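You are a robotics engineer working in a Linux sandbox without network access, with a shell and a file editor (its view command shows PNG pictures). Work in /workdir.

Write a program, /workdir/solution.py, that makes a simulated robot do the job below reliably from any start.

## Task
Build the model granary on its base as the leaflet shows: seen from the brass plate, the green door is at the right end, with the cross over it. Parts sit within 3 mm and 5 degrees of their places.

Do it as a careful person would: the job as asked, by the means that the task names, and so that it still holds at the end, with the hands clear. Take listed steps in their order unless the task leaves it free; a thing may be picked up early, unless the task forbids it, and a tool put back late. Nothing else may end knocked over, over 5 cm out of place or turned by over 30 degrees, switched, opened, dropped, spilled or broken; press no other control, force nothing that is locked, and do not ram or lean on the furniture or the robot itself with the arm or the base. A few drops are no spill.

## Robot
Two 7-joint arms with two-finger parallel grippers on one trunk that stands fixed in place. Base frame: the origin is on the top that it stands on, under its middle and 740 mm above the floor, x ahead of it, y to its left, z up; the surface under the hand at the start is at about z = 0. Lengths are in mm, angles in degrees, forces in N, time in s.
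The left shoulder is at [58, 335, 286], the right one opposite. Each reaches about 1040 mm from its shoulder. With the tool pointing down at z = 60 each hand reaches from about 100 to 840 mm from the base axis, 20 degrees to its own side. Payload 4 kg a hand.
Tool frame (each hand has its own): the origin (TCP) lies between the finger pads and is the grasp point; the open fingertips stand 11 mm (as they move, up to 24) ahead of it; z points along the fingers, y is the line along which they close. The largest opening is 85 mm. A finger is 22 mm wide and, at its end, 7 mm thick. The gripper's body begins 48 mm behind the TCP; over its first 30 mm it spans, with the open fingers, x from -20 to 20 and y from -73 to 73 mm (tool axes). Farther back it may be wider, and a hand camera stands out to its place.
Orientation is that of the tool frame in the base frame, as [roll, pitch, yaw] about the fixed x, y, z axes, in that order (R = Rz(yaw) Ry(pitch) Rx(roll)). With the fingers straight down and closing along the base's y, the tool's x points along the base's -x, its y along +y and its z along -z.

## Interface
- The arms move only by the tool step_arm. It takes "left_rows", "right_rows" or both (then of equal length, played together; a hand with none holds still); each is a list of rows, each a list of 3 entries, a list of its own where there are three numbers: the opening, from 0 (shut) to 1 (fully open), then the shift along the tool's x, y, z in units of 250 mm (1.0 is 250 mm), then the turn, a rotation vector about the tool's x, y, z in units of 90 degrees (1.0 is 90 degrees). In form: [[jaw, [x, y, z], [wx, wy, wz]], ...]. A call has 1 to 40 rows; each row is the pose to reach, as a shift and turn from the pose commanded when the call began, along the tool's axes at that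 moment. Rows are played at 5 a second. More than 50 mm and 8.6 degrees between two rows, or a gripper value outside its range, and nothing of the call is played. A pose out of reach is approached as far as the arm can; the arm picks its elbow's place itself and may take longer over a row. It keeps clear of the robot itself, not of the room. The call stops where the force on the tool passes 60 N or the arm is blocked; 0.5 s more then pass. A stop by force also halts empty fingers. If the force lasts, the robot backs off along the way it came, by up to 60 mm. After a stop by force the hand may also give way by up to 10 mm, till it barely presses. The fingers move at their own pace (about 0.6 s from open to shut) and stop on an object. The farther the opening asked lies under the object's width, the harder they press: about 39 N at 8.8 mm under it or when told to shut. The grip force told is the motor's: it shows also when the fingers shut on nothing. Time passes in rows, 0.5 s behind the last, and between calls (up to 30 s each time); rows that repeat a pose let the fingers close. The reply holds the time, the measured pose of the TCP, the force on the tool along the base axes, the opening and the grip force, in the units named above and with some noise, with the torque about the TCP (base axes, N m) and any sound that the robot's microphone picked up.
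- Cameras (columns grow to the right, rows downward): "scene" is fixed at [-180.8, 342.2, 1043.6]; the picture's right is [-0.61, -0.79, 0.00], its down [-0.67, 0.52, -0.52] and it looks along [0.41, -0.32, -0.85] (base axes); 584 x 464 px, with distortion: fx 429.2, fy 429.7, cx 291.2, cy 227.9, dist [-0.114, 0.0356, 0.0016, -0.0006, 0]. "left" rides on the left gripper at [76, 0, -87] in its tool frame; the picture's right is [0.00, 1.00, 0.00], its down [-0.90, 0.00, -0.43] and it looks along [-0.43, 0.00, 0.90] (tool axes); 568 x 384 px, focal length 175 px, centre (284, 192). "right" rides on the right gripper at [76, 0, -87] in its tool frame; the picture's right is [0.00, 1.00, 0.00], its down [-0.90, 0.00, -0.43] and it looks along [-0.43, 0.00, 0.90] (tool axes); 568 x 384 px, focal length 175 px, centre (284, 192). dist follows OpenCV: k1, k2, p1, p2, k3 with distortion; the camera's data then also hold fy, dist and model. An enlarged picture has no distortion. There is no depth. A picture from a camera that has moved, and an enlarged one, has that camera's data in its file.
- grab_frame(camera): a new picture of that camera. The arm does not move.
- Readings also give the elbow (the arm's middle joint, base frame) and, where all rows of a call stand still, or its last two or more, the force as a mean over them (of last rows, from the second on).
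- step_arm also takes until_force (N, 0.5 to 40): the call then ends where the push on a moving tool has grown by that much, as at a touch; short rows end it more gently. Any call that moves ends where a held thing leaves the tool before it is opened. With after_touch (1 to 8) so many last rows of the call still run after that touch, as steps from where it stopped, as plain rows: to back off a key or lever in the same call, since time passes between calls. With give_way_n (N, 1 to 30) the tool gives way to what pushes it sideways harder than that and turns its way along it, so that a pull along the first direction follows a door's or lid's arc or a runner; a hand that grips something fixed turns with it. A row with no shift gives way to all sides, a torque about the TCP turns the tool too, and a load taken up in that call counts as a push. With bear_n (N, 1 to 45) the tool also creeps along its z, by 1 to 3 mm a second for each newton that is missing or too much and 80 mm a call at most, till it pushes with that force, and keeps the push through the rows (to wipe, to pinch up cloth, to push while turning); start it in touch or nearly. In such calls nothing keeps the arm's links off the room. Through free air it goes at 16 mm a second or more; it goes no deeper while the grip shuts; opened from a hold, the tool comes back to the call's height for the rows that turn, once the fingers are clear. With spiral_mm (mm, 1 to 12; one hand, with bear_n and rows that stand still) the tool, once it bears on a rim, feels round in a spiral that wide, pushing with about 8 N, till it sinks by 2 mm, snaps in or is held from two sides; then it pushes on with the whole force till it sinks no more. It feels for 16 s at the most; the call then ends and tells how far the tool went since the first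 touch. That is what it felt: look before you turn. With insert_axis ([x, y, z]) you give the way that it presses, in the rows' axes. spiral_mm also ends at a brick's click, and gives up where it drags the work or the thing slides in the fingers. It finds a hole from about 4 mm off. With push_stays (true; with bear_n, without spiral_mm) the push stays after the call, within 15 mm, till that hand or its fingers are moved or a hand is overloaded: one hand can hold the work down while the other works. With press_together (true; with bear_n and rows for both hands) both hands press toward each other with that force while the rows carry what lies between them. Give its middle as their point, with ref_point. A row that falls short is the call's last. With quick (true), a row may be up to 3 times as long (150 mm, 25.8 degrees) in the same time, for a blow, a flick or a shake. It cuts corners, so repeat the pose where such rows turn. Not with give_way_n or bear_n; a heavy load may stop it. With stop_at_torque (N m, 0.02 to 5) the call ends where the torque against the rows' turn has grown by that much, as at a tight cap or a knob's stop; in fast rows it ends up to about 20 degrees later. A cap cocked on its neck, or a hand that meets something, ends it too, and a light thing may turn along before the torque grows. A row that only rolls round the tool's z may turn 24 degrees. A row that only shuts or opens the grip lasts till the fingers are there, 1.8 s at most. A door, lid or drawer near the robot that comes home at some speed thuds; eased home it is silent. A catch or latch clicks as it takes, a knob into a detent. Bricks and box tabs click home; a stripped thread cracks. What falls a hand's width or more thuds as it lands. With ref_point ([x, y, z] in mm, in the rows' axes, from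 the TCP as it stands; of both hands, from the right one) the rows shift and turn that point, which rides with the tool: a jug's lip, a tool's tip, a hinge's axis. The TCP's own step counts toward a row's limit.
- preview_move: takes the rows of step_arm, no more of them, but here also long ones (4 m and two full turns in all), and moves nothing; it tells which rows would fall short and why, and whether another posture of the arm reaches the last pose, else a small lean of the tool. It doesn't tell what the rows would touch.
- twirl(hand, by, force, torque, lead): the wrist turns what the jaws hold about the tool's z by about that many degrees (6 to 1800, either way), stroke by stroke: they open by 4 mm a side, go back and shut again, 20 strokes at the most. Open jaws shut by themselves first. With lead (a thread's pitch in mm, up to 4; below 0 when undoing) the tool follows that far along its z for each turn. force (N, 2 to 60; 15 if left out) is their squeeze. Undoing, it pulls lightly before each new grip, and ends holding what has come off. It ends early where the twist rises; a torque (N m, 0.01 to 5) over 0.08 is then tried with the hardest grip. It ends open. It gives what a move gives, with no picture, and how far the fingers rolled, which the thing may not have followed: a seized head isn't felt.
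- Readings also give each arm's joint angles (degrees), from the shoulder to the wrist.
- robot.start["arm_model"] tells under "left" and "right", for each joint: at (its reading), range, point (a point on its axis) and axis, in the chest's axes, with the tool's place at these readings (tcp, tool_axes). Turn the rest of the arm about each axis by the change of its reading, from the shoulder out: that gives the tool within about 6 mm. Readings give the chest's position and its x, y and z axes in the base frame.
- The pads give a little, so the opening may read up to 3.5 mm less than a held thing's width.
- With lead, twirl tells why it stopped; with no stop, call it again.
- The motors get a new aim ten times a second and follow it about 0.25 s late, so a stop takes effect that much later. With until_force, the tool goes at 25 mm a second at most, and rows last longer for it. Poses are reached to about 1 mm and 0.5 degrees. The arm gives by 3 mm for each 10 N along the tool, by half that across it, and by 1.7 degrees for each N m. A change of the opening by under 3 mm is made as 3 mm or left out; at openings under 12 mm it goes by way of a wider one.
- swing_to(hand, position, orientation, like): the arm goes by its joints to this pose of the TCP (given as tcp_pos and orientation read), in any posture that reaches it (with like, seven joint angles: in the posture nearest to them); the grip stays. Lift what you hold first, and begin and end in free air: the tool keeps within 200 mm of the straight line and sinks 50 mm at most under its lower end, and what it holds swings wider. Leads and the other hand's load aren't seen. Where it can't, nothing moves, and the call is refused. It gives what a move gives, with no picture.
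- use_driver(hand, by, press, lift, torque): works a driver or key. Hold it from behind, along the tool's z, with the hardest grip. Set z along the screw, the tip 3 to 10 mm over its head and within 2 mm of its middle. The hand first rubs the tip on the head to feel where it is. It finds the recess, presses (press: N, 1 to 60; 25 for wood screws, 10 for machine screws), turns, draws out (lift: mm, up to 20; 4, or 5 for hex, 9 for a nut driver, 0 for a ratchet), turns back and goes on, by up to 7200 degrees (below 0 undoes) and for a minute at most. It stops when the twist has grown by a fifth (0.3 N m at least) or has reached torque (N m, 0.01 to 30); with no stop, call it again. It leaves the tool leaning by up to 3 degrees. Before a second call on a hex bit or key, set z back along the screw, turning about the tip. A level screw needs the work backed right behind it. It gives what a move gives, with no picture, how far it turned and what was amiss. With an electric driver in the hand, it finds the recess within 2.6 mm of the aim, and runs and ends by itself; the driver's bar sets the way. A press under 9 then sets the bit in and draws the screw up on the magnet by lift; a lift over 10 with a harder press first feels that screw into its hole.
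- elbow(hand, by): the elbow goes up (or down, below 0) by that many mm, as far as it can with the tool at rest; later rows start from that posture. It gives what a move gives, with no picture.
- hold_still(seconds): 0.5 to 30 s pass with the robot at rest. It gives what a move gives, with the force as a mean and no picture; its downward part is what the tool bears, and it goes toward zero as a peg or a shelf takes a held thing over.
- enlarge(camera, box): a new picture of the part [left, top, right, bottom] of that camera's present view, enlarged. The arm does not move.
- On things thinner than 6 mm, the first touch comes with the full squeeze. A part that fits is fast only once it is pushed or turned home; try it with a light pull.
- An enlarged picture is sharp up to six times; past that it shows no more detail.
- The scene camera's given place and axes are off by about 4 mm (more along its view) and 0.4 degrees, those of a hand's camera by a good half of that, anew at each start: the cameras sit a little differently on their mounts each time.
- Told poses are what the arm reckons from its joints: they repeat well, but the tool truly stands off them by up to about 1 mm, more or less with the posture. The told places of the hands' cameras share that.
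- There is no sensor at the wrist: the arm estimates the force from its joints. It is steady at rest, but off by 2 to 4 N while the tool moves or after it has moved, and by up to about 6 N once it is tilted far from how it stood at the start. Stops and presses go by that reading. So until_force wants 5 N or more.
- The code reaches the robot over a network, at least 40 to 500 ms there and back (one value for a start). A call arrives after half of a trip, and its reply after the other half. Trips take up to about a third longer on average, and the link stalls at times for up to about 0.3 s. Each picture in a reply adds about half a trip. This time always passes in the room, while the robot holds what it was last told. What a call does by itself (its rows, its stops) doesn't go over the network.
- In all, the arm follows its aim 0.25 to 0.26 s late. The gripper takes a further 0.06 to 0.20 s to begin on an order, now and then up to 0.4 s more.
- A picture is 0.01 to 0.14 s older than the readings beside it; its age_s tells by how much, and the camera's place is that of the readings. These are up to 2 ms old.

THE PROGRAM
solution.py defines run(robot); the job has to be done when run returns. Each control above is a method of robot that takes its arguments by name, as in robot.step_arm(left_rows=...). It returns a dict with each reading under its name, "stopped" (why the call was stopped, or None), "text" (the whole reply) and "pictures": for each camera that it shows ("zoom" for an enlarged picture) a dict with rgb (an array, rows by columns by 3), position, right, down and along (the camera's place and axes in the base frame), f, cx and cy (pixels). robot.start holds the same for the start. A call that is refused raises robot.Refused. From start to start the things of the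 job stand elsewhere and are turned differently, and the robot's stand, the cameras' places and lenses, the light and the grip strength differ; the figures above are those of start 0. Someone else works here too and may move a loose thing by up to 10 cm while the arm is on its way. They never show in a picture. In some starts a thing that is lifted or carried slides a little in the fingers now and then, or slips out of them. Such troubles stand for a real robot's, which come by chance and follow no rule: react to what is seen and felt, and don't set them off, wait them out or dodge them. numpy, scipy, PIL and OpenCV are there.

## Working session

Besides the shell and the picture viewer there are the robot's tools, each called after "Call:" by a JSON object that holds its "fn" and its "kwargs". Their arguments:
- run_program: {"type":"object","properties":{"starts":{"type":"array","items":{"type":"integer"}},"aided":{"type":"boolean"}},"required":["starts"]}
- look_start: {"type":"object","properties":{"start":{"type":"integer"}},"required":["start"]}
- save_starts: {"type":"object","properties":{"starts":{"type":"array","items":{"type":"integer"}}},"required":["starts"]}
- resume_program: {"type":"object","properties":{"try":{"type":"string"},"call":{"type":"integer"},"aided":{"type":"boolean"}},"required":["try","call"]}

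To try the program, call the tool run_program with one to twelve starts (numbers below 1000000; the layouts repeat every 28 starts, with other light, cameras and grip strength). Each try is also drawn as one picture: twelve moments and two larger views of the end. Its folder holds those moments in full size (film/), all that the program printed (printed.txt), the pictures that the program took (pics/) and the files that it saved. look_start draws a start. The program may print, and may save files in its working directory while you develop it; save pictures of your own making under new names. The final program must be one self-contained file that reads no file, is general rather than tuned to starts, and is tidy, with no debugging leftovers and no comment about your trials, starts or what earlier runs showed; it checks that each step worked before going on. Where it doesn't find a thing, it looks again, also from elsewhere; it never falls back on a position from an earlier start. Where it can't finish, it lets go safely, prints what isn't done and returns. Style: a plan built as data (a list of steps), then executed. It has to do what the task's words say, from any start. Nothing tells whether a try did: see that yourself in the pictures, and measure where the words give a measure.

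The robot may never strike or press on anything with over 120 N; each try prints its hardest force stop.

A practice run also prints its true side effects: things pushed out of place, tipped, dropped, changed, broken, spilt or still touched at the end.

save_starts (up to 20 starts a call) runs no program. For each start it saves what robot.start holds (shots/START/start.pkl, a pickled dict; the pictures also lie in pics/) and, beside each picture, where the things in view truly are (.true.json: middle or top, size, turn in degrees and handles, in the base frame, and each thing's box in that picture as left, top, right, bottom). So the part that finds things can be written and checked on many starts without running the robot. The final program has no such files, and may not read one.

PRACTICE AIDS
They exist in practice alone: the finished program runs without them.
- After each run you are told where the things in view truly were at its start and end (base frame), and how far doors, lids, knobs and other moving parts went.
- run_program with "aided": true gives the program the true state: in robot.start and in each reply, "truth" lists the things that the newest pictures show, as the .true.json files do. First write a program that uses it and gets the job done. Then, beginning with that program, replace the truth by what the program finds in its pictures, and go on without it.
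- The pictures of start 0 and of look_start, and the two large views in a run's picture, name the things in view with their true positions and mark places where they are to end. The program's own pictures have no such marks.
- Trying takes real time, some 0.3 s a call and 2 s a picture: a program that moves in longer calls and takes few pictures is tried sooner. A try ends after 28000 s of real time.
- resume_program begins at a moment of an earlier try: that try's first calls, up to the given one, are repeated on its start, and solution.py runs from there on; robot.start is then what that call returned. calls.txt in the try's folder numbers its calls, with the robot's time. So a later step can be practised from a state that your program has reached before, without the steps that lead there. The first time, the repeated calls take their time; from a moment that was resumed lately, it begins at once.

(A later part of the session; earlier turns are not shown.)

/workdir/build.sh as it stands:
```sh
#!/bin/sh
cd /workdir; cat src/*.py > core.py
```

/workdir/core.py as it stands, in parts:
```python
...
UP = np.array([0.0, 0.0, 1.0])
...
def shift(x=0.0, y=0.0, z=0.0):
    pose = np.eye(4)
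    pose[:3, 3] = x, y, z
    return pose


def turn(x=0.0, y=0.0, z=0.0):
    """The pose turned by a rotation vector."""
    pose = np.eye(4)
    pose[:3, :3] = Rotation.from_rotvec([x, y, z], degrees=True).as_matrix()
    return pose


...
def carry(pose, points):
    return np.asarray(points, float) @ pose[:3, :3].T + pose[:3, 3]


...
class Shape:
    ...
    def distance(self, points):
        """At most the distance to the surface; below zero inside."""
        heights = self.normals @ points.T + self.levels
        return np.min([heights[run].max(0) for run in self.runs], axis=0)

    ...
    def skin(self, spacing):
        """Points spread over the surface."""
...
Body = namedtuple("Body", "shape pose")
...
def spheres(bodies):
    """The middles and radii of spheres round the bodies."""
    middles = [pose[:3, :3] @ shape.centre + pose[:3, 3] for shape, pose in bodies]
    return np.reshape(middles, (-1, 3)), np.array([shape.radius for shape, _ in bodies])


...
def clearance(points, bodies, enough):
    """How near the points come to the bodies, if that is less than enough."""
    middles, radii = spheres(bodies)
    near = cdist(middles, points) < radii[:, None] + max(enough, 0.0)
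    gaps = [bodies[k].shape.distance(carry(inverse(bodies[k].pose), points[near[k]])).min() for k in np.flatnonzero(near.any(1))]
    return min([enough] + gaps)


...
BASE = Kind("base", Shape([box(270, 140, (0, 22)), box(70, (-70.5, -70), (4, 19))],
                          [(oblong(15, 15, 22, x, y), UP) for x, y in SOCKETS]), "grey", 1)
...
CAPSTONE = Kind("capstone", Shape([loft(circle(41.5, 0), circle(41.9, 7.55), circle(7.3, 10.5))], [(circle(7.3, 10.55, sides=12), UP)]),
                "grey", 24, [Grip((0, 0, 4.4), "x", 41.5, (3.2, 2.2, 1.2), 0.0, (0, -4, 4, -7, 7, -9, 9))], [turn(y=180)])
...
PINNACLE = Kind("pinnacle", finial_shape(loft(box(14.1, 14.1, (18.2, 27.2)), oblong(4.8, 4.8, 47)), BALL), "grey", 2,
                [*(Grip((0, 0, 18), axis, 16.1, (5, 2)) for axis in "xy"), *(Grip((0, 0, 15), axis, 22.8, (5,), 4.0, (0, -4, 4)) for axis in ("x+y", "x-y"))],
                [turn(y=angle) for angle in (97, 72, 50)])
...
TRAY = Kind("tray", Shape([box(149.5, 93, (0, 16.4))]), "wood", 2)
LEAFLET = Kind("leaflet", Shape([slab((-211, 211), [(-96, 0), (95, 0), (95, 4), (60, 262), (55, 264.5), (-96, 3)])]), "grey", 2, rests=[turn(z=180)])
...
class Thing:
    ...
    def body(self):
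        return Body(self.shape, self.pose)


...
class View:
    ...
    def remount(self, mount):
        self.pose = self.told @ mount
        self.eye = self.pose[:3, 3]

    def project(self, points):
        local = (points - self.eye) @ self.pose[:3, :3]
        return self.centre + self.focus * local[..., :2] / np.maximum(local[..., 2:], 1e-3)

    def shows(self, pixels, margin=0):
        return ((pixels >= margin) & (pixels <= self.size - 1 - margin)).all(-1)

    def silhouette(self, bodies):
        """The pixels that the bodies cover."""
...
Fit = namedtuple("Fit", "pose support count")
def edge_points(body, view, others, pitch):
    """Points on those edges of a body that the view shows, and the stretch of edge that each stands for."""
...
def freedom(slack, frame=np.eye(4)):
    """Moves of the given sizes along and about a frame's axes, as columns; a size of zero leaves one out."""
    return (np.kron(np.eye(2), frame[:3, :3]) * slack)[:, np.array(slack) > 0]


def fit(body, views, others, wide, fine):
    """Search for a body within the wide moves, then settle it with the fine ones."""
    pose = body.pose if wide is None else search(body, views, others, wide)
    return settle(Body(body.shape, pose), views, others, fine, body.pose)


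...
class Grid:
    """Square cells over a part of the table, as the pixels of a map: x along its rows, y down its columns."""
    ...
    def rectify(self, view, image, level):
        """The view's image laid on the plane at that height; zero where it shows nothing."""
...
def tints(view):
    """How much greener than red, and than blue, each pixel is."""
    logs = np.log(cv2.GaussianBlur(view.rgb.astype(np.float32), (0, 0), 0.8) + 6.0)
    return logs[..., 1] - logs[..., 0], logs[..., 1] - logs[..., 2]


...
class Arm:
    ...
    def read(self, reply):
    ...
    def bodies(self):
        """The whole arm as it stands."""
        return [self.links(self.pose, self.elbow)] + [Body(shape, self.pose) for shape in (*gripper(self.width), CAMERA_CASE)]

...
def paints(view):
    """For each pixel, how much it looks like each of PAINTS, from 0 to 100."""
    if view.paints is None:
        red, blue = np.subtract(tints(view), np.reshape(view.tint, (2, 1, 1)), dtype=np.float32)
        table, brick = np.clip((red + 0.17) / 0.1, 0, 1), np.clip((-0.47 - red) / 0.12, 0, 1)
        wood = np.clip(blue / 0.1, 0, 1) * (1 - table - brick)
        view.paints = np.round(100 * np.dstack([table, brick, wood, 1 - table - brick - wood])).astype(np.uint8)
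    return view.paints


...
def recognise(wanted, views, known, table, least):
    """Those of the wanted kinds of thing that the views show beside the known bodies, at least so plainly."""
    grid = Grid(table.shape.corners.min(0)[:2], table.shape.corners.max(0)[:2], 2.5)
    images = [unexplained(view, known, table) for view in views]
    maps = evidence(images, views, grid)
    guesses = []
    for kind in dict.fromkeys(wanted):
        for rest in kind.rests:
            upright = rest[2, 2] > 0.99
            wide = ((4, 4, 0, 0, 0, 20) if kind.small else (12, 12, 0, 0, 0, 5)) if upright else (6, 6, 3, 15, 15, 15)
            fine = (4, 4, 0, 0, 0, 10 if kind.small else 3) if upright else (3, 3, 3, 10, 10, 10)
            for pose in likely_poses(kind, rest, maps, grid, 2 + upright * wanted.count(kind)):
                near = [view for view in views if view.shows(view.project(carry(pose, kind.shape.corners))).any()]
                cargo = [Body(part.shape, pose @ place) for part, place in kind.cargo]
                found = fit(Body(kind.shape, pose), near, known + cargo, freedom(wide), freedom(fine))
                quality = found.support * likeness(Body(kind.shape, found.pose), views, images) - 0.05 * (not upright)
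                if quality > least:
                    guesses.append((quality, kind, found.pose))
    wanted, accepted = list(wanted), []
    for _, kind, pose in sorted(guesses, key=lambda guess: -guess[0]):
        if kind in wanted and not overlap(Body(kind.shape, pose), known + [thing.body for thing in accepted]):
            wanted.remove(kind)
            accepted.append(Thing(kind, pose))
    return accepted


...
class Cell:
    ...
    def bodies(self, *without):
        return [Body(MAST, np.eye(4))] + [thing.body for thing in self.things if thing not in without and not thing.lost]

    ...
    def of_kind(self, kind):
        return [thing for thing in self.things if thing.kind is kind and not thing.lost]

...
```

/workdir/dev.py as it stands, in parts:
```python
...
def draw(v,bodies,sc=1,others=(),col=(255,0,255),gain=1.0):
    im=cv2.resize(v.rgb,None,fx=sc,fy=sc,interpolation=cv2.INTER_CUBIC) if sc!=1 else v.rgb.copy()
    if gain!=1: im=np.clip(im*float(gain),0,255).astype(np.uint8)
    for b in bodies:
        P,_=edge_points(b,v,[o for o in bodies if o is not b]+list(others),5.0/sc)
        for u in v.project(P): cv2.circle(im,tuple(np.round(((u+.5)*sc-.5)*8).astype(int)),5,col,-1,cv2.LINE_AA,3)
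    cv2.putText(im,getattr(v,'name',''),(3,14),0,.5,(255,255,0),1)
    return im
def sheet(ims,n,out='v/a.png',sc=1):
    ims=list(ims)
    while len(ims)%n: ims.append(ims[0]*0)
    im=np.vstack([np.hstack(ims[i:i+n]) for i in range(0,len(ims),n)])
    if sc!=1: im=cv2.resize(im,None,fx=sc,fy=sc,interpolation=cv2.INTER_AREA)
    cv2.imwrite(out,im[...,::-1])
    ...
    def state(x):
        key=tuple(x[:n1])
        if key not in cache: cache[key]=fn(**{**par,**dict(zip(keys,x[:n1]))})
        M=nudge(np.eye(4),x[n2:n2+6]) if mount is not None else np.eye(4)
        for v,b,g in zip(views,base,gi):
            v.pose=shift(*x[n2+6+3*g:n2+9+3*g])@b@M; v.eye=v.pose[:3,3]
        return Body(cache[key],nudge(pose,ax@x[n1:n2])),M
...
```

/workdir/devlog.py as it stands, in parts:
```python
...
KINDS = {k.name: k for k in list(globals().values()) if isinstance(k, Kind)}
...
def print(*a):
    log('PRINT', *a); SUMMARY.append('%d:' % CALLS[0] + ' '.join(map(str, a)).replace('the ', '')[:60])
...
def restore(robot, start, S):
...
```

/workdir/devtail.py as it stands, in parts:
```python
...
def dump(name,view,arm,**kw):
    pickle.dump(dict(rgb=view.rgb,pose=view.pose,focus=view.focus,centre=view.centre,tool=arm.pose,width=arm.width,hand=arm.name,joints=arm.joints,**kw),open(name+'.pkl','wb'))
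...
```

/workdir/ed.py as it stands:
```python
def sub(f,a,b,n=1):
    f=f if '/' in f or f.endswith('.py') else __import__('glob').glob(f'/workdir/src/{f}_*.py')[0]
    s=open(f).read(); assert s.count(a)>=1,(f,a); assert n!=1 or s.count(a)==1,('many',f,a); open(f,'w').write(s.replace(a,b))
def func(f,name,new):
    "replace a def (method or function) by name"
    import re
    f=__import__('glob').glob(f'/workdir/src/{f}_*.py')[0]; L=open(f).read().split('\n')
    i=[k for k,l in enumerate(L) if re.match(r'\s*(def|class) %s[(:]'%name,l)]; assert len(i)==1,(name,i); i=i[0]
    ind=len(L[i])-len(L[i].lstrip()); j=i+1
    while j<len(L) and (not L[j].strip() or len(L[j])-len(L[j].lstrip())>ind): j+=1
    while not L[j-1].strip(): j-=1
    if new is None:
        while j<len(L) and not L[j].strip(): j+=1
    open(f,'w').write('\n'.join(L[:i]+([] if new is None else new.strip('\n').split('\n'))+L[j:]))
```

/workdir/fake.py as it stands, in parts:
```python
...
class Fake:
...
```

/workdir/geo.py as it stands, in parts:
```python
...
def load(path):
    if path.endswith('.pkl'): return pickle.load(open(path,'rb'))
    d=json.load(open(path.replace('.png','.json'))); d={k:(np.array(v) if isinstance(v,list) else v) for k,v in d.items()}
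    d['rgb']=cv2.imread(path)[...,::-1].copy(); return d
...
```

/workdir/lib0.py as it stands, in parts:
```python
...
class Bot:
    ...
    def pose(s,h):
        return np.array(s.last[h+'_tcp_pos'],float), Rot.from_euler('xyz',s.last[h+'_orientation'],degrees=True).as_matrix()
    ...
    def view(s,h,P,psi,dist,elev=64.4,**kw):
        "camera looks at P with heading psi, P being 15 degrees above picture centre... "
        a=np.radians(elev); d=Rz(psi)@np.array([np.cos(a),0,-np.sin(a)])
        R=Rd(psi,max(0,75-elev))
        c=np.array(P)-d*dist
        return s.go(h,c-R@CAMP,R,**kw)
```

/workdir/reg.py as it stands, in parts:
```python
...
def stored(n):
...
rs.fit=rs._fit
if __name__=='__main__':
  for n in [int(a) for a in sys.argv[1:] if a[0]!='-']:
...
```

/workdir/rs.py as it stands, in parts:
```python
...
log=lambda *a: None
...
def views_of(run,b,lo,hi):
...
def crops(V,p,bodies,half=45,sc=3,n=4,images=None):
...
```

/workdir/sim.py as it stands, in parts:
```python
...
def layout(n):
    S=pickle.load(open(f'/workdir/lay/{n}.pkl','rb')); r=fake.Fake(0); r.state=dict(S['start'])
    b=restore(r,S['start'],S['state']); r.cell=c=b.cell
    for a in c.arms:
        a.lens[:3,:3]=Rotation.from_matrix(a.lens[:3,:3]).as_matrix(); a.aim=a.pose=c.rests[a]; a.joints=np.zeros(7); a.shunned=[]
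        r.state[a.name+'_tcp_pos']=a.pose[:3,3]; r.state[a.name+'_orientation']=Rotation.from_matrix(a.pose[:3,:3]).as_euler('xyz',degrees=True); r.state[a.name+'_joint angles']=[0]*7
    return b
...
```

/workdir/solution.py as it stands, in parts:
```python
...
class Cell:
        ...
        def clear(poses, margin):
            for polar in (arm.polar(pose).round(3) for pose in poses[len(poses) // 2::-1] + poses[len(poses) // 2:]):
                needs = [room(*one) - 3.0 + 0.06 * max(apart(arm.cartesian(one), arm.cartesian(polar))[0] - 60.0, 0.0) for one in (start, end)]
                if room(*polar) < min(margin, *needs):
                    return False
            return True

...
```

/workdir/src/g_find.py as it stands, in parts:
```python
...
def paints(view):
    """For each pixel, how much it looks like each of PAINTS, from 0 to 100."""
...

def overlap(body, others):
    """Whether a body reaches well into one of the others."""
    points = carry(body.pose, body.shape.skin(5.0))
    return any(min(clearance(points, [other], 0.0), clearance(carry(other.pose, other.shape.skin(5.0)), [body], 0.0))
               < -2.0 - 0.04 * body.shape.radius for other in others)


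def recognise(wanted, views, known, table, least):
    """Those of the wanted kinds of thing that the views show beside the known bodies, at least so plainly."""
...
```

View /workdir/v/a.png

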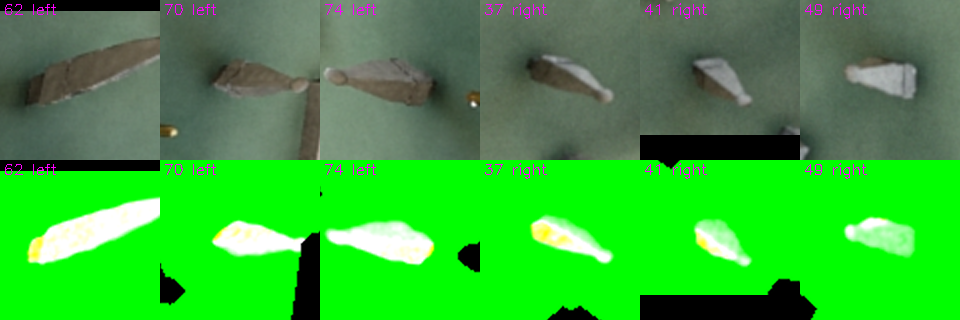

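```bash
cd /workdir; export OMP_NUM_THREADS=1; cp lay2/*.pkl lay/; cat > t42.py <<'E'
from reg import *
import dev
def full(n):
    b,W,d=stored(n); V=sum(W.values(),[]); S=pickle.load(open(f'lay/{n}.pkl','rb')); b2=restore(fake.Fake(0),S['start'],S['state']); c=b2.cell
    for a,a2 in zip(W,c.arms):
        for v in W[a]: v.remount(a2.mount); v.tint=a2.tint
    return c,V
if __name__=='__main__':
  D={}
  for n in range(28):
    c,V=full(n); acc={'table':[],'grey':[],'wood':[],'base':[]}
    if n==23: print([t.pose[:3,3] for t in c.of_kind(CAPSTONE)])
    cols=[Body(a.column,np.eye(4)) for a in c.arms]
    for v in V:
        T=np.dstack([*np.subtract(tints(v),np.reshape(v.tint,(2,1,1))),v.rgb.mean(2)]).astype(np.float32)
        dil=lambda B,k=3: ndimage.binary_dilation(v.silhouette(B),iterations=k)
        acc['table'].append(T[ndimage.binary_erosion(v.silhouette([c.top]),iterations=25)&~dil(c.bodies()+cols+v.screens,5)][::23])
        for key,th in (('grey',[t for t in c.things if t.kind.small and not t.lost]),('wood',c.of_kind(TRAY)),('base',c.of_kind(BASE))):
            acc[key].append(T[ndimage.binary_erosion(v.silhouette([t.body for t in th]),iterations=3)&~dil(c.bodies(*th)+cols+v.screens)][::3 if key=='grey' else 11])
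    D[n]={k:np.vstack(a) for k,a in acc.items()}
  pickle.dump(D,open('/tmp/tints.pkl','wb'))
  import matplotlib; matplotlib.use('Agg')
E
python t42.py 2>&1 | tail -3; python - <<'E'
import pickle,numpy as np,cv2
D=pickle.load(open('/tmp/tints.pkl','rb')); ims=[]
for k in ('table','grey','base','wood'):
    A=np.vstack([D[n][k] for n in D]); H=np.histogram2d(A[:,1],A[:,0],140,[(-.7,.7),(-.9,.5)])[0]; im=cv2.applyColorMap((np.log1p(H)/np.log1p(H.max())*255).astype(np.uint8),cv2.COLORMAP_JET)
    im=cv2.resize(im,None,fx=2.5,fy=2.5,interpolation=0)
    for g in range(0,350,25): im[g,::3]=255; im[::3,g]=255
    im[175]=255; im[:,225]=255; cv2.putText(im,k,(3,14),0,.5,(255,255,255)); ims.append(im)
cv2.imwrite('/workdir/v/a.png',np.hstack(ims))
E
```

```text
    import matplotlib; matplotlib.use('Agg')
    ^^^^^^^^^^^^^^^^^
ModuleNotFoundError: No module named 'matplotlib'
```

View /workdir/v/a.png

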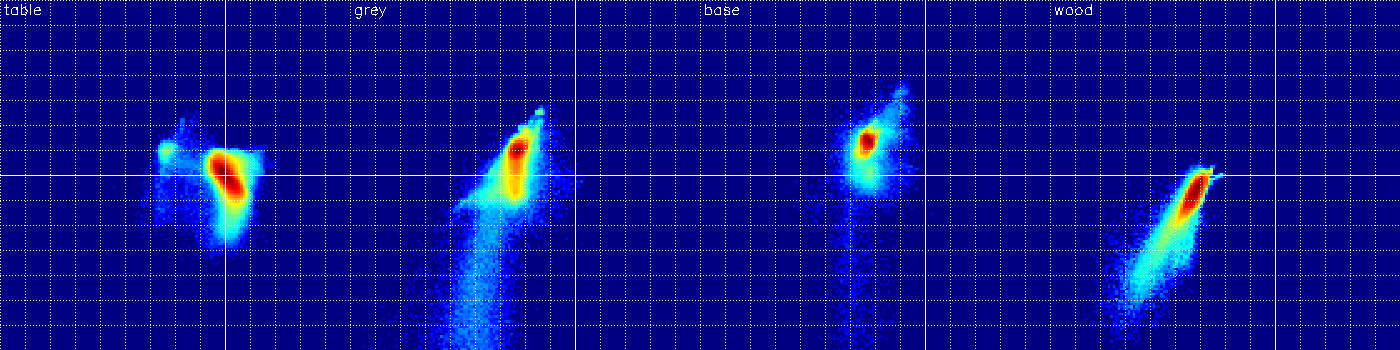

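```bash
cd /workdir; export OMP_NUM_THREADS=1; sed -i '$d' t42.py; python - <<'E'
from ed import *
sub('g','''        table, brick = np.clip((red + 0.17) / 0.1, 0, 1), np.clip((-0.47 - red) / 0.12, 0, 1)
''','''        table = np.clip((red + 0.17 + np.minimum(blue + 0.1, 0.0)) / 0.1, 0, 1)
        brick = np.clip((-0.47 - red) / 0.12, 0, 1)
''')
sub('g','for rest in kind.rests:\n            upright','for rest in (rest for rest in kind.rests if rest[2, 2] > -0.99):\n            upright')
sub('g','2 + upright * wanted.count(kind)','2 + upright * (wanted.count(kind) + kind.small)')
E
sh build.sh; python - <<'E'
from t42 import *
c,V=full(23); print([(t.pose[:3,3],t.pose[2,2].round()) for t in c.of_kind(CAPSTONE)])
E
python reg.py 23 -w;  cp lay2/23.pkl lay/; python - <<'E'
from t42 import *
c,V=full(23); print([(t.pose[:3,3],t.pose[2,2].round()) for t in c.of_kind(CAPSTONE)+c.of_kind(PINNACLE)])
E
```

```text
[(array([ 79.78, -84.01,   0.  ]), np.float64(1.0)), (array([371.45,  39.37,   0.  ]), np.float64(1.0)), (array([324.08, 233.29,   0.  ]), np.float64(1.0)), (array([228.89, 229.04,   0.  ]), np.float64(1.0)), (array([194.9 , 329.12,   0.  ]), np.float64(1.0)), (array([323.93, 232.94,   8.01]), np.float64(-1.0))]
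23 runs/019_start23 30 23s ['capstone 130', 'pinnacle 999'] [1.]
[(array([ 79.78, -84.01,   0.  ]), np.float64(1.0)), (array([371.45,  39.37,   0.  ]), np.float64(1.0)), (array([324.08, 233.29,   0.  ]), np.float64(1.0)), (array([228.89, 229.04,   0.  ]), np.float64(1.0)), (array([194.9 , 329.12,   0.  ]), np.float64(1.0)), (array([403.03, 337.11,   0.  ]), np.float64(1.0)), (array([ 209.83, -365.36,    0.  ]), np.float64(1.0))]
```

```bash
cd /workdir; export OMP_NUM_THREADS=1; for r in 019_start13 019_start21 019_start7 017_start5; do echo $r; grep -E "PRINT|search" runs/$r/log.txt | head -4 | cut -c1-140; ls runs/$r/states | tail -4 | tr '\n' ' '; done; cat > t43.py <<'E'
from rs import *
import dev
CASES={'019_start13':(149,170,(334,-80,20)),'019_start21':(675,697,(352,72,20)),'017_start5':(546,566,(489,-510,20))}
ims=[]
for run,(lo,hi,p) in CASES.items():
    b=state(run); V=sum(views_of(run,b,lo,hi).values(),[]); print(run,[v.name for v in V])
    V=sorted(V,key=lambda v:np.linalg.norm(v.project(np.array(p,float))-v.size/2))[:3]; ims+=[dev.draw(v,[],gain=1.2) for v in V]
dev.sheet(ims,3,sc=.85)
E
python t43.py
```

```text
019_start13
[149 282s] PRINT pillar 2: the pillar slipped out of the fingers
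[151 286s]  search pillar [334.3  -80.09  58.81]
[272 481s] PRINT pillar 2: the pillar is nowhere to be seen
[376 661s] PRINT pillar 4: the pillar does not go in
0376_pillar_4.pkl 0392_pillar_5.pkl 0433_pillar_6.pkl 0437_end.pkl 019_start21
[659 782s] PRINT back wall: the wall does not go in
[673 802s] PRINT back wall: the wall does not go in
[675 805s] PRINT back wall: the wall slipped out of the fingers
[677 807s]  search wall [351.82  71.62 200.69]
0673_back_wall.pkl 0675_recover.pkl 0807_back_wall.pkl 0813_end.pkl 019_start7
[647 855s] PRINT front wall: the wall sits askew
[825 1084s] PRINT cross: the cross is not where it was
[827 1087s]  search cross [ 57.44 192.   204.67]
[941 1237s] PRINT cross: the cross is nowhere to be seen
0788_cross.pkl 0825_recover.pkl 0941_cross.pkl 0947_end.pkl 017_start5
[175 252s] PRINT pillar 4: the pillar does not sit in the fingers as it should
[177 253s] PRINT pillar 4: the pillar slipped out of the fingers
[179 256s]  search pillar [356.7    9.3   37.33]
[544 729s] PRINT plain gable: the plain gable does not sit in the fingers as it should
0544_plain_gable.pkl 0546_recover.pkl 0652_end.pkl 0652_plain_gable.pkl 019_start13 ['165 left', '168 left', '169 left', '156 right']
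019_start21 ['693 left', '694 left', '680 right', '681 right', '684 right', '685 right']
017_start5 ['551 right', '552 right', '555 right', '556 right', '559 right', '562 right', '565 right', '566 right']
```

View /workdir/v/a.png

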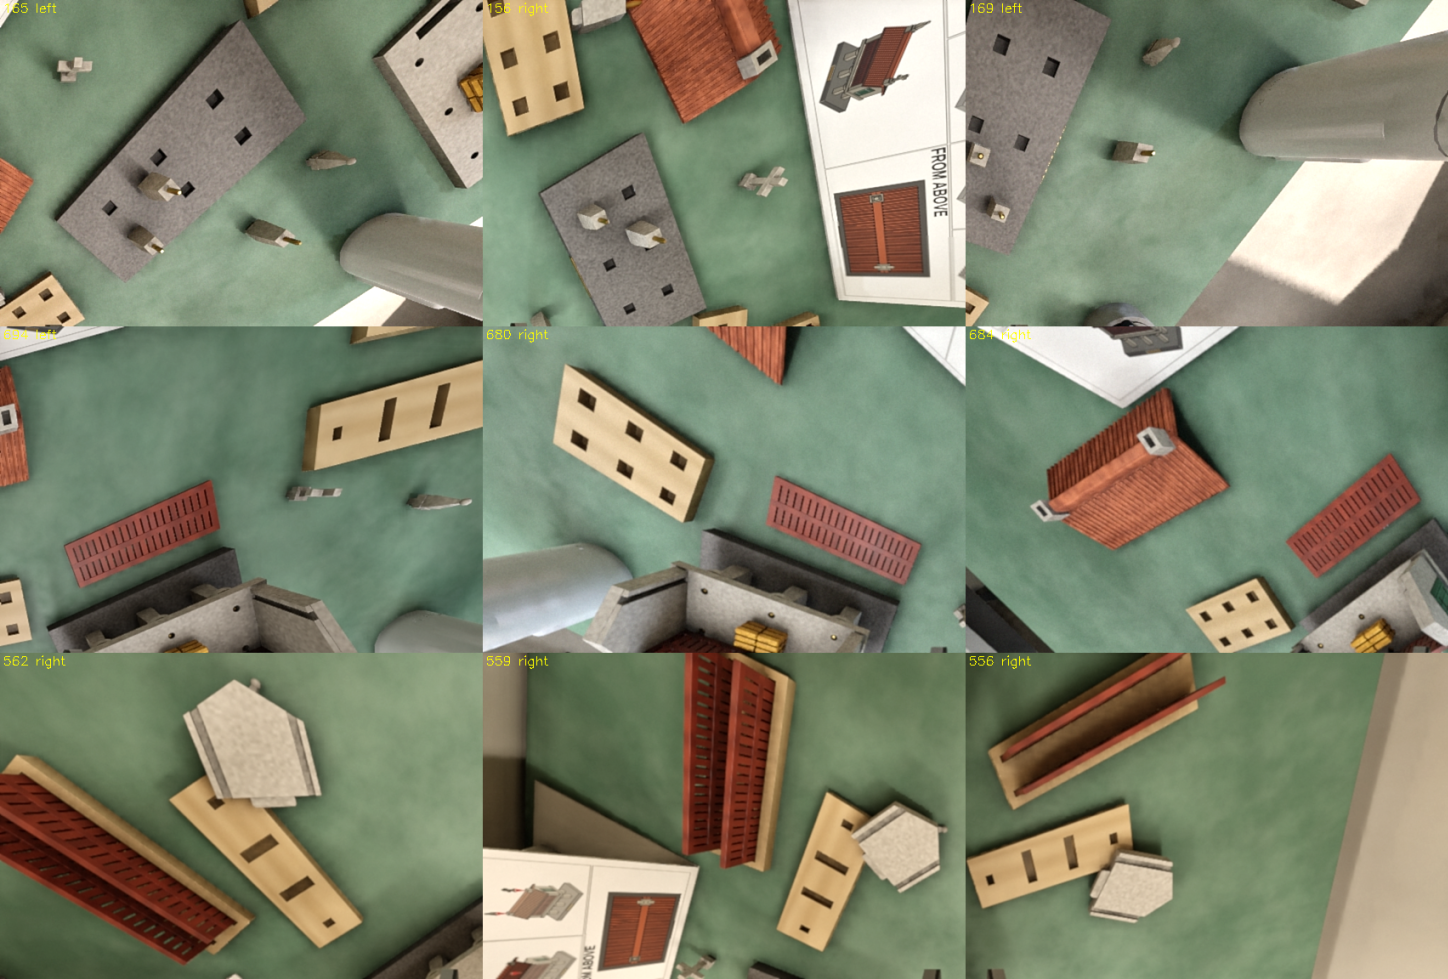

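```bash
cd /workdir; export OMP_NUM_THREADS=1; python - <<'E'
from ed import *
func('g','overlap','''
def overlap(body, others):
    """Whether a body reaches well into one of the others."""
    points = carry(body.pose, body.shape.skin(5.0))
    return cdist(spheres([body])[0], spheres(others)[0]).min() < 6.0 or any(
        min(clearance(points, [other], 0.0), clearance(carry(other.pose, other.shape.skin(5.0)), [body], 0.0))
        < -2.0 - 0.04 * body.shape.radius for other in others)
''')
s=open('src/g_find.py').read()
s+='''# ---------------------------------------------------------------- finding a part that may lie anyhow, also on other things

def relief(view, things):
    """For each pixel, the height of the thing that it shows, and which thing that is, counted from 1."""
    codes = np.zeros(view.size[::-1], np.uint16)
    for k, thing in enumerate(things, 1):
        points = carry(thing.pose, thing.shape.skin(2.0))
        pixels = view.project(points).round().astype(int)
        shown = view.shows(pixels)
        np.maximum.at(codes, (pixels[shown, 1], pixels[shown, 0]), 64 * points[shown, 2].clip(0, 900).astype(np.uint16) + k)
    return np.divmod(ndimage.grey_closing(ndimage.grey_dilation(codes, 3), 5), 64)


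def clues(view, kind, things, screens, table):
    """For each pixel: how its paint speaks for a part, how near an unexplained edge is, whether it counts, and its relief."""
    heights, owners = relief(view, things)
    _, red, wood, grey = np.moveaxis(paints(view) / np.float32(100), -1, 0)
    suits, odd = red if kind.paint == "red" else wood + grey, np.ones_like(red)
    light, blue = np.log(cv2.GaussianBlur(view.rgb.mean(2, dtype=np.float32), (0, 0), 1.0) + 20.0), tints(view)[1]
    edges = cv2.Canny(np.uint8(90 * (light - 2.9)), 18, 36) * (ndimage.grey_dilation(suits, 5) > 0.5)
    bodies = [thing.body for thing in things]
    for k in np.unique(owners[owners > 0]):
        own = owners == k
        if (things[k - 1].kind.paint == "red") == (kind.paint == "red"):
            odd[own] = np.maximum((light[own] - np.percentile(light[own], 70)) / 0.12, (np.percentile(blue[own], 30) - blue[own]) / 0.05) - 1
        points, stretch = edge_points(bodies[k - 1], view, bodies, 8.0)
        cv2.polylines(edges, view.project(np.stack([points - stretch / 2, points + stretch / 2], 1)).round().astype(np.int32), False, 0, 5)
    counts = view.silhouette([table]) & ~ndimage.binary_dilation(view.silhouette(screens + view.screens), iterations=3)
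    nearness = np.exp(-(ndimage.distance_transform_edt(edges == 0) / 2.5) ** 2)
    return np.float32(np.dstack([suits * odd.clip(0, 1) - 3 * (1 - suits), nearness, counts]) * counts[..., None]), heights


def likely_anyhow(kind, volume, low, cell):
    """The poses that suit a volume of clues best, bred from random ones."""
    dice, shape = np.random.default_rng(0), kind.shape
    inside = dice.uniform(shape.corners.min(0), shape.corners.max(0), (2000, 3))
    sharp = shape.edges[np.einsum("ej,ej->e", shape.edges[:, 2], shape.edges[:, 3]) < 0.8]
    lengths = np.linalg.norm(sharp[:, 1] - sharp[:, 0], axis=1)
    sharp, along = dice.choice(sharp, 60, p=lengths / lengths.sum()), dice.random((60, 1))
    probes = np.vstack([inside[shape.distance(inside) < -0.5][:30], sharp[:, 0] * along + sharp[:, 1] * (1 - along)]) - shape.centre

    def scores(spins, middles):
        points = (spins.as_matrix().astype(np.float32) @ np.float32(probes.T / cell) + np.float32((middles - low) / cell + 0.5)[..., None])
        cells = np.ravel_multi_index(np.moveaxis(points.astype(np.int16), 1, 0)[::-1], volume.shape[:3], mode="clip")
        return volume.reshape(-1, 2)[cells[:, :30], 0].mean(1) + 2.0 * volume.reshape(-1, 2)[cells[:, 30:], 1].mean(1)

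    count, chances = 20000, np.float64(volume.sum(-1).clip(1e-3, None).ravel()) ** 4
    spins = Rotation.from_rotvec(dice.normal(size=(count, 3)) * dice.choice([0.0, 0.3, 2.0], (count, 1)))
    spins = Rotation.from_rotvec(dice.uniform(0, 2 * np.pi, (count, 1)) * UP) * spins * Rotation.from_matrix(dice.choice(kind.rests, count)[:, :3, :3])
    middles = np.transpose(np.unravel_index(dice.choice(len(chances), count, p=chances / chances.sum()), volume.shape[:3]))[:, ::-1] * cell + low
    middles -= spins.apply(dice.choice(probes, count))
    best = scores(spins, middles)
    for count, rounds, stride in ((5000, 8, 0.15), (1500, 25, 0.1), (500, 50, 0.04)):
        keep = np.argsort(-best)[:count]
        spins, middles, best = spins[keep], middles[keep], best[keep]
        for _ in range(rounds):
            steps = dice.normal(0, stride, (2, count, 3)) * dice.random((count, 1))
            trial = Rotation.from_rotvec(2.0 * steps[0]) * spins, middles + shape.radius * steps[1]
            score = scores(*trial)
            better = (score > best)[:, None]
            spins, middles = Rotation.from_quat(np.where(better, trial[0].as_quat(), spins.as_quat())), np.where(better, trial[1], middles)
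            best = np.maximum(best, score)
    traits = np.hstack([middles / shape.radius, 0.6 * spins.apply(UP)])
    while best.max() > 0.2:
        k = best.argmax()
        yield shift(*middles[k]) @ turn(*spins[k].as_rotvec(degrees=True)) @ shift(*-shape.centre)
        best[np.linalg.norm(traits - traits[k], axis=1) < 0.2] = 0.0


def hunt(kind, views, things, screens, table, middle, radius):
    """The best fit of a part within a radius of a point that none of the known things explains."""
    grid, levels = Grid(middle[:2] - radius, middle[:2] + radius, 3.0), np.arange(-3.0, min(middle[2] + 100.0, 230.0), 3.0)
    found = [clues(view, kind, things, screens, table) for view in views]
    volume = np.full((len(levels), *grid.size[::-1], 2), (-1.0, 0.0), np.float16)
    for k, level in list(enumerate(levels))[1:-1]:
        seen = sum(grid.rectify(view, image * (heights <= level)[..., None], level) for view, (image, heights) in zip(views, found))
        volume[k, 1:-1, 1:-1] = (seen[..., :2] / (seen[..., 2:] + 1.5)).clip(-1, 1)[1:-1, 1:-1]
    known, best = screens + [thing.body for thing in things], Fit(None, 0.0, 0)
    wide, fine = freedom((5, 5, 7, *[15 if kind.small else 6] * 3)), freedom((3, 3, 3, 8, 8, 8))
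    for pose in itertools.islice(likely_anyhow(kind, volume, np.append(grid.low, levels[0]), grid.cell), 25):
        one = fit(Body(kind.shape, pose), views, known, wide, fine)
        HUNT.append((pose, one, overlap(Body(kind.shape, one.pose), known)))
        if one.support * one.count / (one.count + 20) > best.support and not overlap(Body(kind.shape, one.pose), known):
            best = one._replace(support=one.support * one.count / (one.count + 20))
    HUNT.append((found, volume))
    return best


HUNT = []
'''
open('src/g_find.py','w').write(s)
E
sh build.sh; cat > th.py <<'E'
"hunt tests: real drops, and built parts taken as lost"
from rs import *
import rs,dev
rs.fit=rs._fit
CASES={'a':('019_start13',149,'pillar'),'b':('019_start21',675,'wall'),'c':('017_start5',546,'plain gable'),'d':('016_start0',309,'capstone'),'e':('016_start2',89,'pillar'),'f':('017_start18',204,'pillar'),
 'g':('017_start18',406,'capstone'),'h':('019_start20',574,'capstone'),'i':('019_start20',652,'floor'),'j':('019_start7',825,'cross'),'k':('017_start18',690,'base'),'l':('019_start20',227,'pillar')}
def case(key,stations=4):
    run,n,kind=CASES[key]; fs=sorted(glob.glob(f'runs/{run}/states/*.pkl')); f=[f for f in fs if int(f.split('/')[-1][:4])<=n+1][-1]
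    b=state(run,fs.index(f)); V=sorted(sum(views_of(run,b,n+1,n+60).values(),[]),key=lambda v:v.extra['n']); V=[v for v in V if abs(v.focus-350.6)<1]
    eyes=list(dict.fromkeys(tuple((v.eye/10).round()) for v in V))[:stations]; return b,[v for v in V if tuple((v.eye/10).round()) in eyes],kind
def go(c,V,th,rad=110,show=None):
    things=[t for t in c.things if t is not th and not t.lost and t.kind is not LEAFLET]; scr=c.bodies(th,*things)+[Body(a.column,np.eye(4)) for a in c.arms]
    HUNT.clear(); t=time.time(); f=hunt(th.kind,V,things,scr,c.top,th.pose[:3,3],rad+th.shape.radius)
    mid=lambda p: carry(p,th.shape.centre)
    rank=[k for k,h in enumerate(HUNT[:-1]) if f.pose is not None and np.linalg.norm(mid(h[1].pose)-mid(f.pose))<3]
    other=max([h[1].support*h[1].count/(h[1].count+20) for h in HUNT[:-1] if not h[2] and np.linalg.norm(mid(h[1].pose)-mid(f.pose))>th.shape.radius]+[0])
    print('  %-11s %.0fs su %.2f n %d other %.2f'%(th.kind.name,time.time()-t,f.support,f.count,other),f.pose is not None and ((mid(f.pose)-mid(th.pose)).round(),f.pose[:3,2]),rank[:3],flush=True)
    if show is not None and f.pose is not None: show+=(crops(V,mid(f.pose),[Body(th.shape,f.pose)],half=60 if th.kind.small else 120,sc=2 if th.kind.small else 1)*3)[:3]
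if __name__=='__main__':
    ims=[]
    for arg in sys.argv[1:]:
        key,*names=arg.split(':'); b,V,kind=case(key); c=b.cell; print(key,len(V))
        drop=[t for t in c.things if t.kind.name==kind and t.place is None and t.pose[2,3]>25 and not t.carrier]
        if not drop and kind!='base':
            p=np.array(eval([l for l in open(f'runs/{CASES[key][0]}/log.txt') if 'SLIP' in l and l.startswith('[%d '%CASES[key][1])][0].split(' at ')[1].split(' width')[0].replace('[ ','[').replace('[ ','[').replace('[ ','[').replace(' ]',']').replace('    ',',').replace('   ',',').replace('  ',',').replace(' ',',')))
            drop=[min([t for t in c.things if t.kind.name==kind and t.place is None],key=lambda t:np.linalg.norm(t.pose[:3,3]-p))]; drop[0].pose=shift(*p)
        for t in drop: t.lost=True
        for th in [b.built.get(n) or c.of_kind(KINDS[n])[0] for n in names] or drop: go(c,V,th,show=ims)
    dev.sheet(ims,6)
E
python th.py a b c d e f g h i j
```

```text
a 7
  pillar      5s su 0.70 n 198 other 0.00 (array([ -0.,  -7., -37.]), array([-0.  , -0.01,  1.  ])) [0, 2, 8]
b 8
  wall        3s su 0.71 n 346 other 0.00 (array([ -30.,  -14., -230.]), array([-0.99, -0.16,  0.01])) [0, 1, 16]
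c 10
  plain gable 4s su 0.00 n 0 other 0.00 False []
d 5
  capstone    2s su 0.76 n 138 other 0.00 (array([  -0.,   40., -125.]), array([0.02, 0.02, 1.  ])) [0, 1, 2]
e 6
  pillar      2s su 0.64 n 118 other 0.00 (array([-48.,  49., -87.]), array([-0.83,  0.55, -0.07])) [0, 6]
f 5
  pillar      2s su 0.58 n 155 other 0.00 (array([-97., 103., -86.]), array([-0.9 ,  0.43, -0.01])) [0, 2, 5]
g 4
  capstone    1s su 0.74 n 177 other 0.00 (array([ -34.,   47., -125.]), array([-0.  , -0.03,  1.  ])) [0, 1, 2]
h 4
  capstone    1s su 0.73 n 178 other 0.00 (array([ -12.,   38., -125.]), array([ 0.02, -0.04,  1.  ])) [0, 1, 2]
i 7
  floor       4s su 0.83 n 842 other 0.00 (array([  -0.,   -0., -120.]), array([ 0.01, -0.  ,  1.  ])) [0]
j 9
  cross       3s su 0.28 n 82 other 0.27 (array([  66.,   40., -148.]), array([ 0.67, -0.4 ,  0.63])) [19]
```

View /workdir/v/a.png

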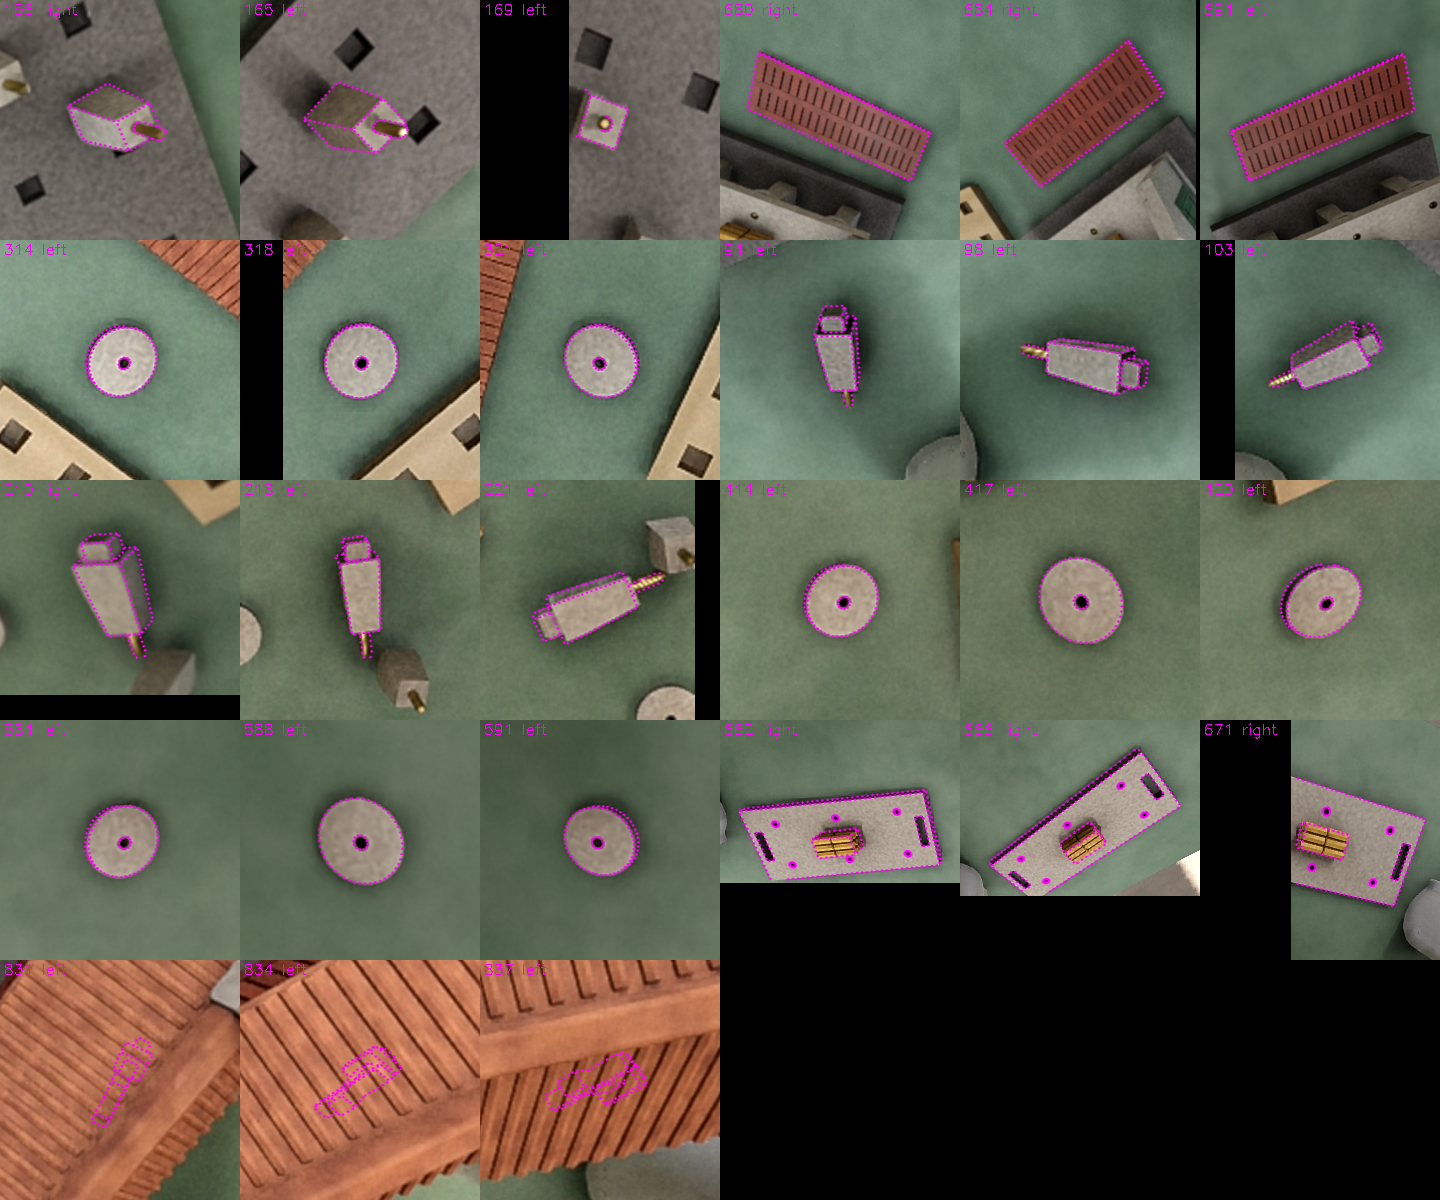

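```bash
cd /workdir; export OMP_NUM_THREADS=1; cat > t44.py <<'E'
from th import *
ims=[]
for key,name,p in (('c','plain gable',(489,-510,136)),('j','cross',None)):
    b,V,kind=case(key); c=b.cell; th=[t for t in c.things if t.kind.name==name][0]
    if p: th.pose=shift(*p)
    go(c,V,th)
    for pose,f,o in HUNT[:6]: print('    ',carry(pose,th.shape.centre).round(),pose[:3,2],'->',carry(f.pose,th.shape.centre).round(),f.pose[:3,2],f.pose[2,0].round(2),'%.2f'%f.support,f.count,o)
    f=max([h[1] for h in HUNT[:-1]],key=lambda f:f.support); print(f.support,f.pose[:3,3],f.pose[2,:3],[t.kind.name for t in c.things if t is not th and overlap(Body(th.shape,f.pose),[t.body])])
    ims+=(crops(V,carry(f.pose if p else th.pose,th.shape.centre),[Body(th.shape,f.pose)],half=60 if th.kind.small else 120,sc=2 if th.kind.small else 1)*3)[:6]
dev.sheet(ims,6)
E
python t44.py
```

```text
  plain gable 6s su 0.34 n 681 other 0.00 (array([ -52.,  -82., -153.]), array([0.94, 0.33, 0.01])) [1, 5, 11]
     [ 434. -594.   24.] [-0.22 -0.98  0.01] -> [ 434. -595.   23.] [-0.25 -0.97  0.06] -0.96 0.76 979 True
     [ 434. -595.   25.] [ 0.7  -0.67  0.26] -> [ 436. -594.   23.] [ 0.69 -0.68  0.25] -0.97 0.38 969 True
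     [ 436. -597.   17.] [ 0.67 -0.74 -0.02] -> [ 436. -595.   17.] [ 0.7  -0.71 -0.03] -1.0 0.35 1036 True
     [ 431. -590.   19.] [-0.78  0.62 -0.04] -> [ 433. -590.   17.] [-0.7   0.7  -0.12] 0.99 0.40 600 True
     [ 431. -593.   26.] [-0.98 -0.18 -0.08] -> [ 432. -593.   20.] [-0.95 -0.28 -0.15] 0.97 0.50 554 True
     [ 438. -592.   23.] [0.98 0.17 0.03] -> [ 439. -590.   25.] [0.99 0.14 0.08] -1.0 0.28 1078 True
0.7606139874352112 [ 444.13 -553.94   20.23] [-0.96  0.26  0.06] ['pinnacle']
  cross       3s su 0.28 n 82 other 0.27 (array([  66.,   40., -148.]), array([ 0.67, -0.4 ,  0.63])) [19]
     [ 96. 246.  52.] [0.52 0.01 0.85] -> [ 95. 236.  52.] [ 0.46 -0.24  0.86] 0.22 0.32 73 True
     [ 89. 245.  52.] [-0.6  -0.08 -0.8 ] -> [ 91. 242.  51.] [-0.53 -0.17 -0.83] -0.26 0.25 74 False
     [120. 250.  84.] [0.6  0.04 0.8 ] -> [125. 258.  79.] [0.72 0.21 0.66] -0.05 0.31 84 False
     [ 94. 249.  49.] [0.59 0.22 0.78] -> [ 99. 242.  46.] [0.72 0.01 0.69] -0.17 0.34 74 False
     [104. 247.  66.] [-0.64 -0.   -0.77] -> [107. 240.  64.] [-0.59 -0.12 -0.8 ] -0.2 0.21 56 False
     [112. 249.  74.] [ 0.57 -0.02  0.82] -> [111. 264.  73.] [0.54 0.33 0.78] -0.28 0.26 84 False
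0.3524108164846894 [103.81 243.83  67.65] [0.57 0.53 0.63] []
```

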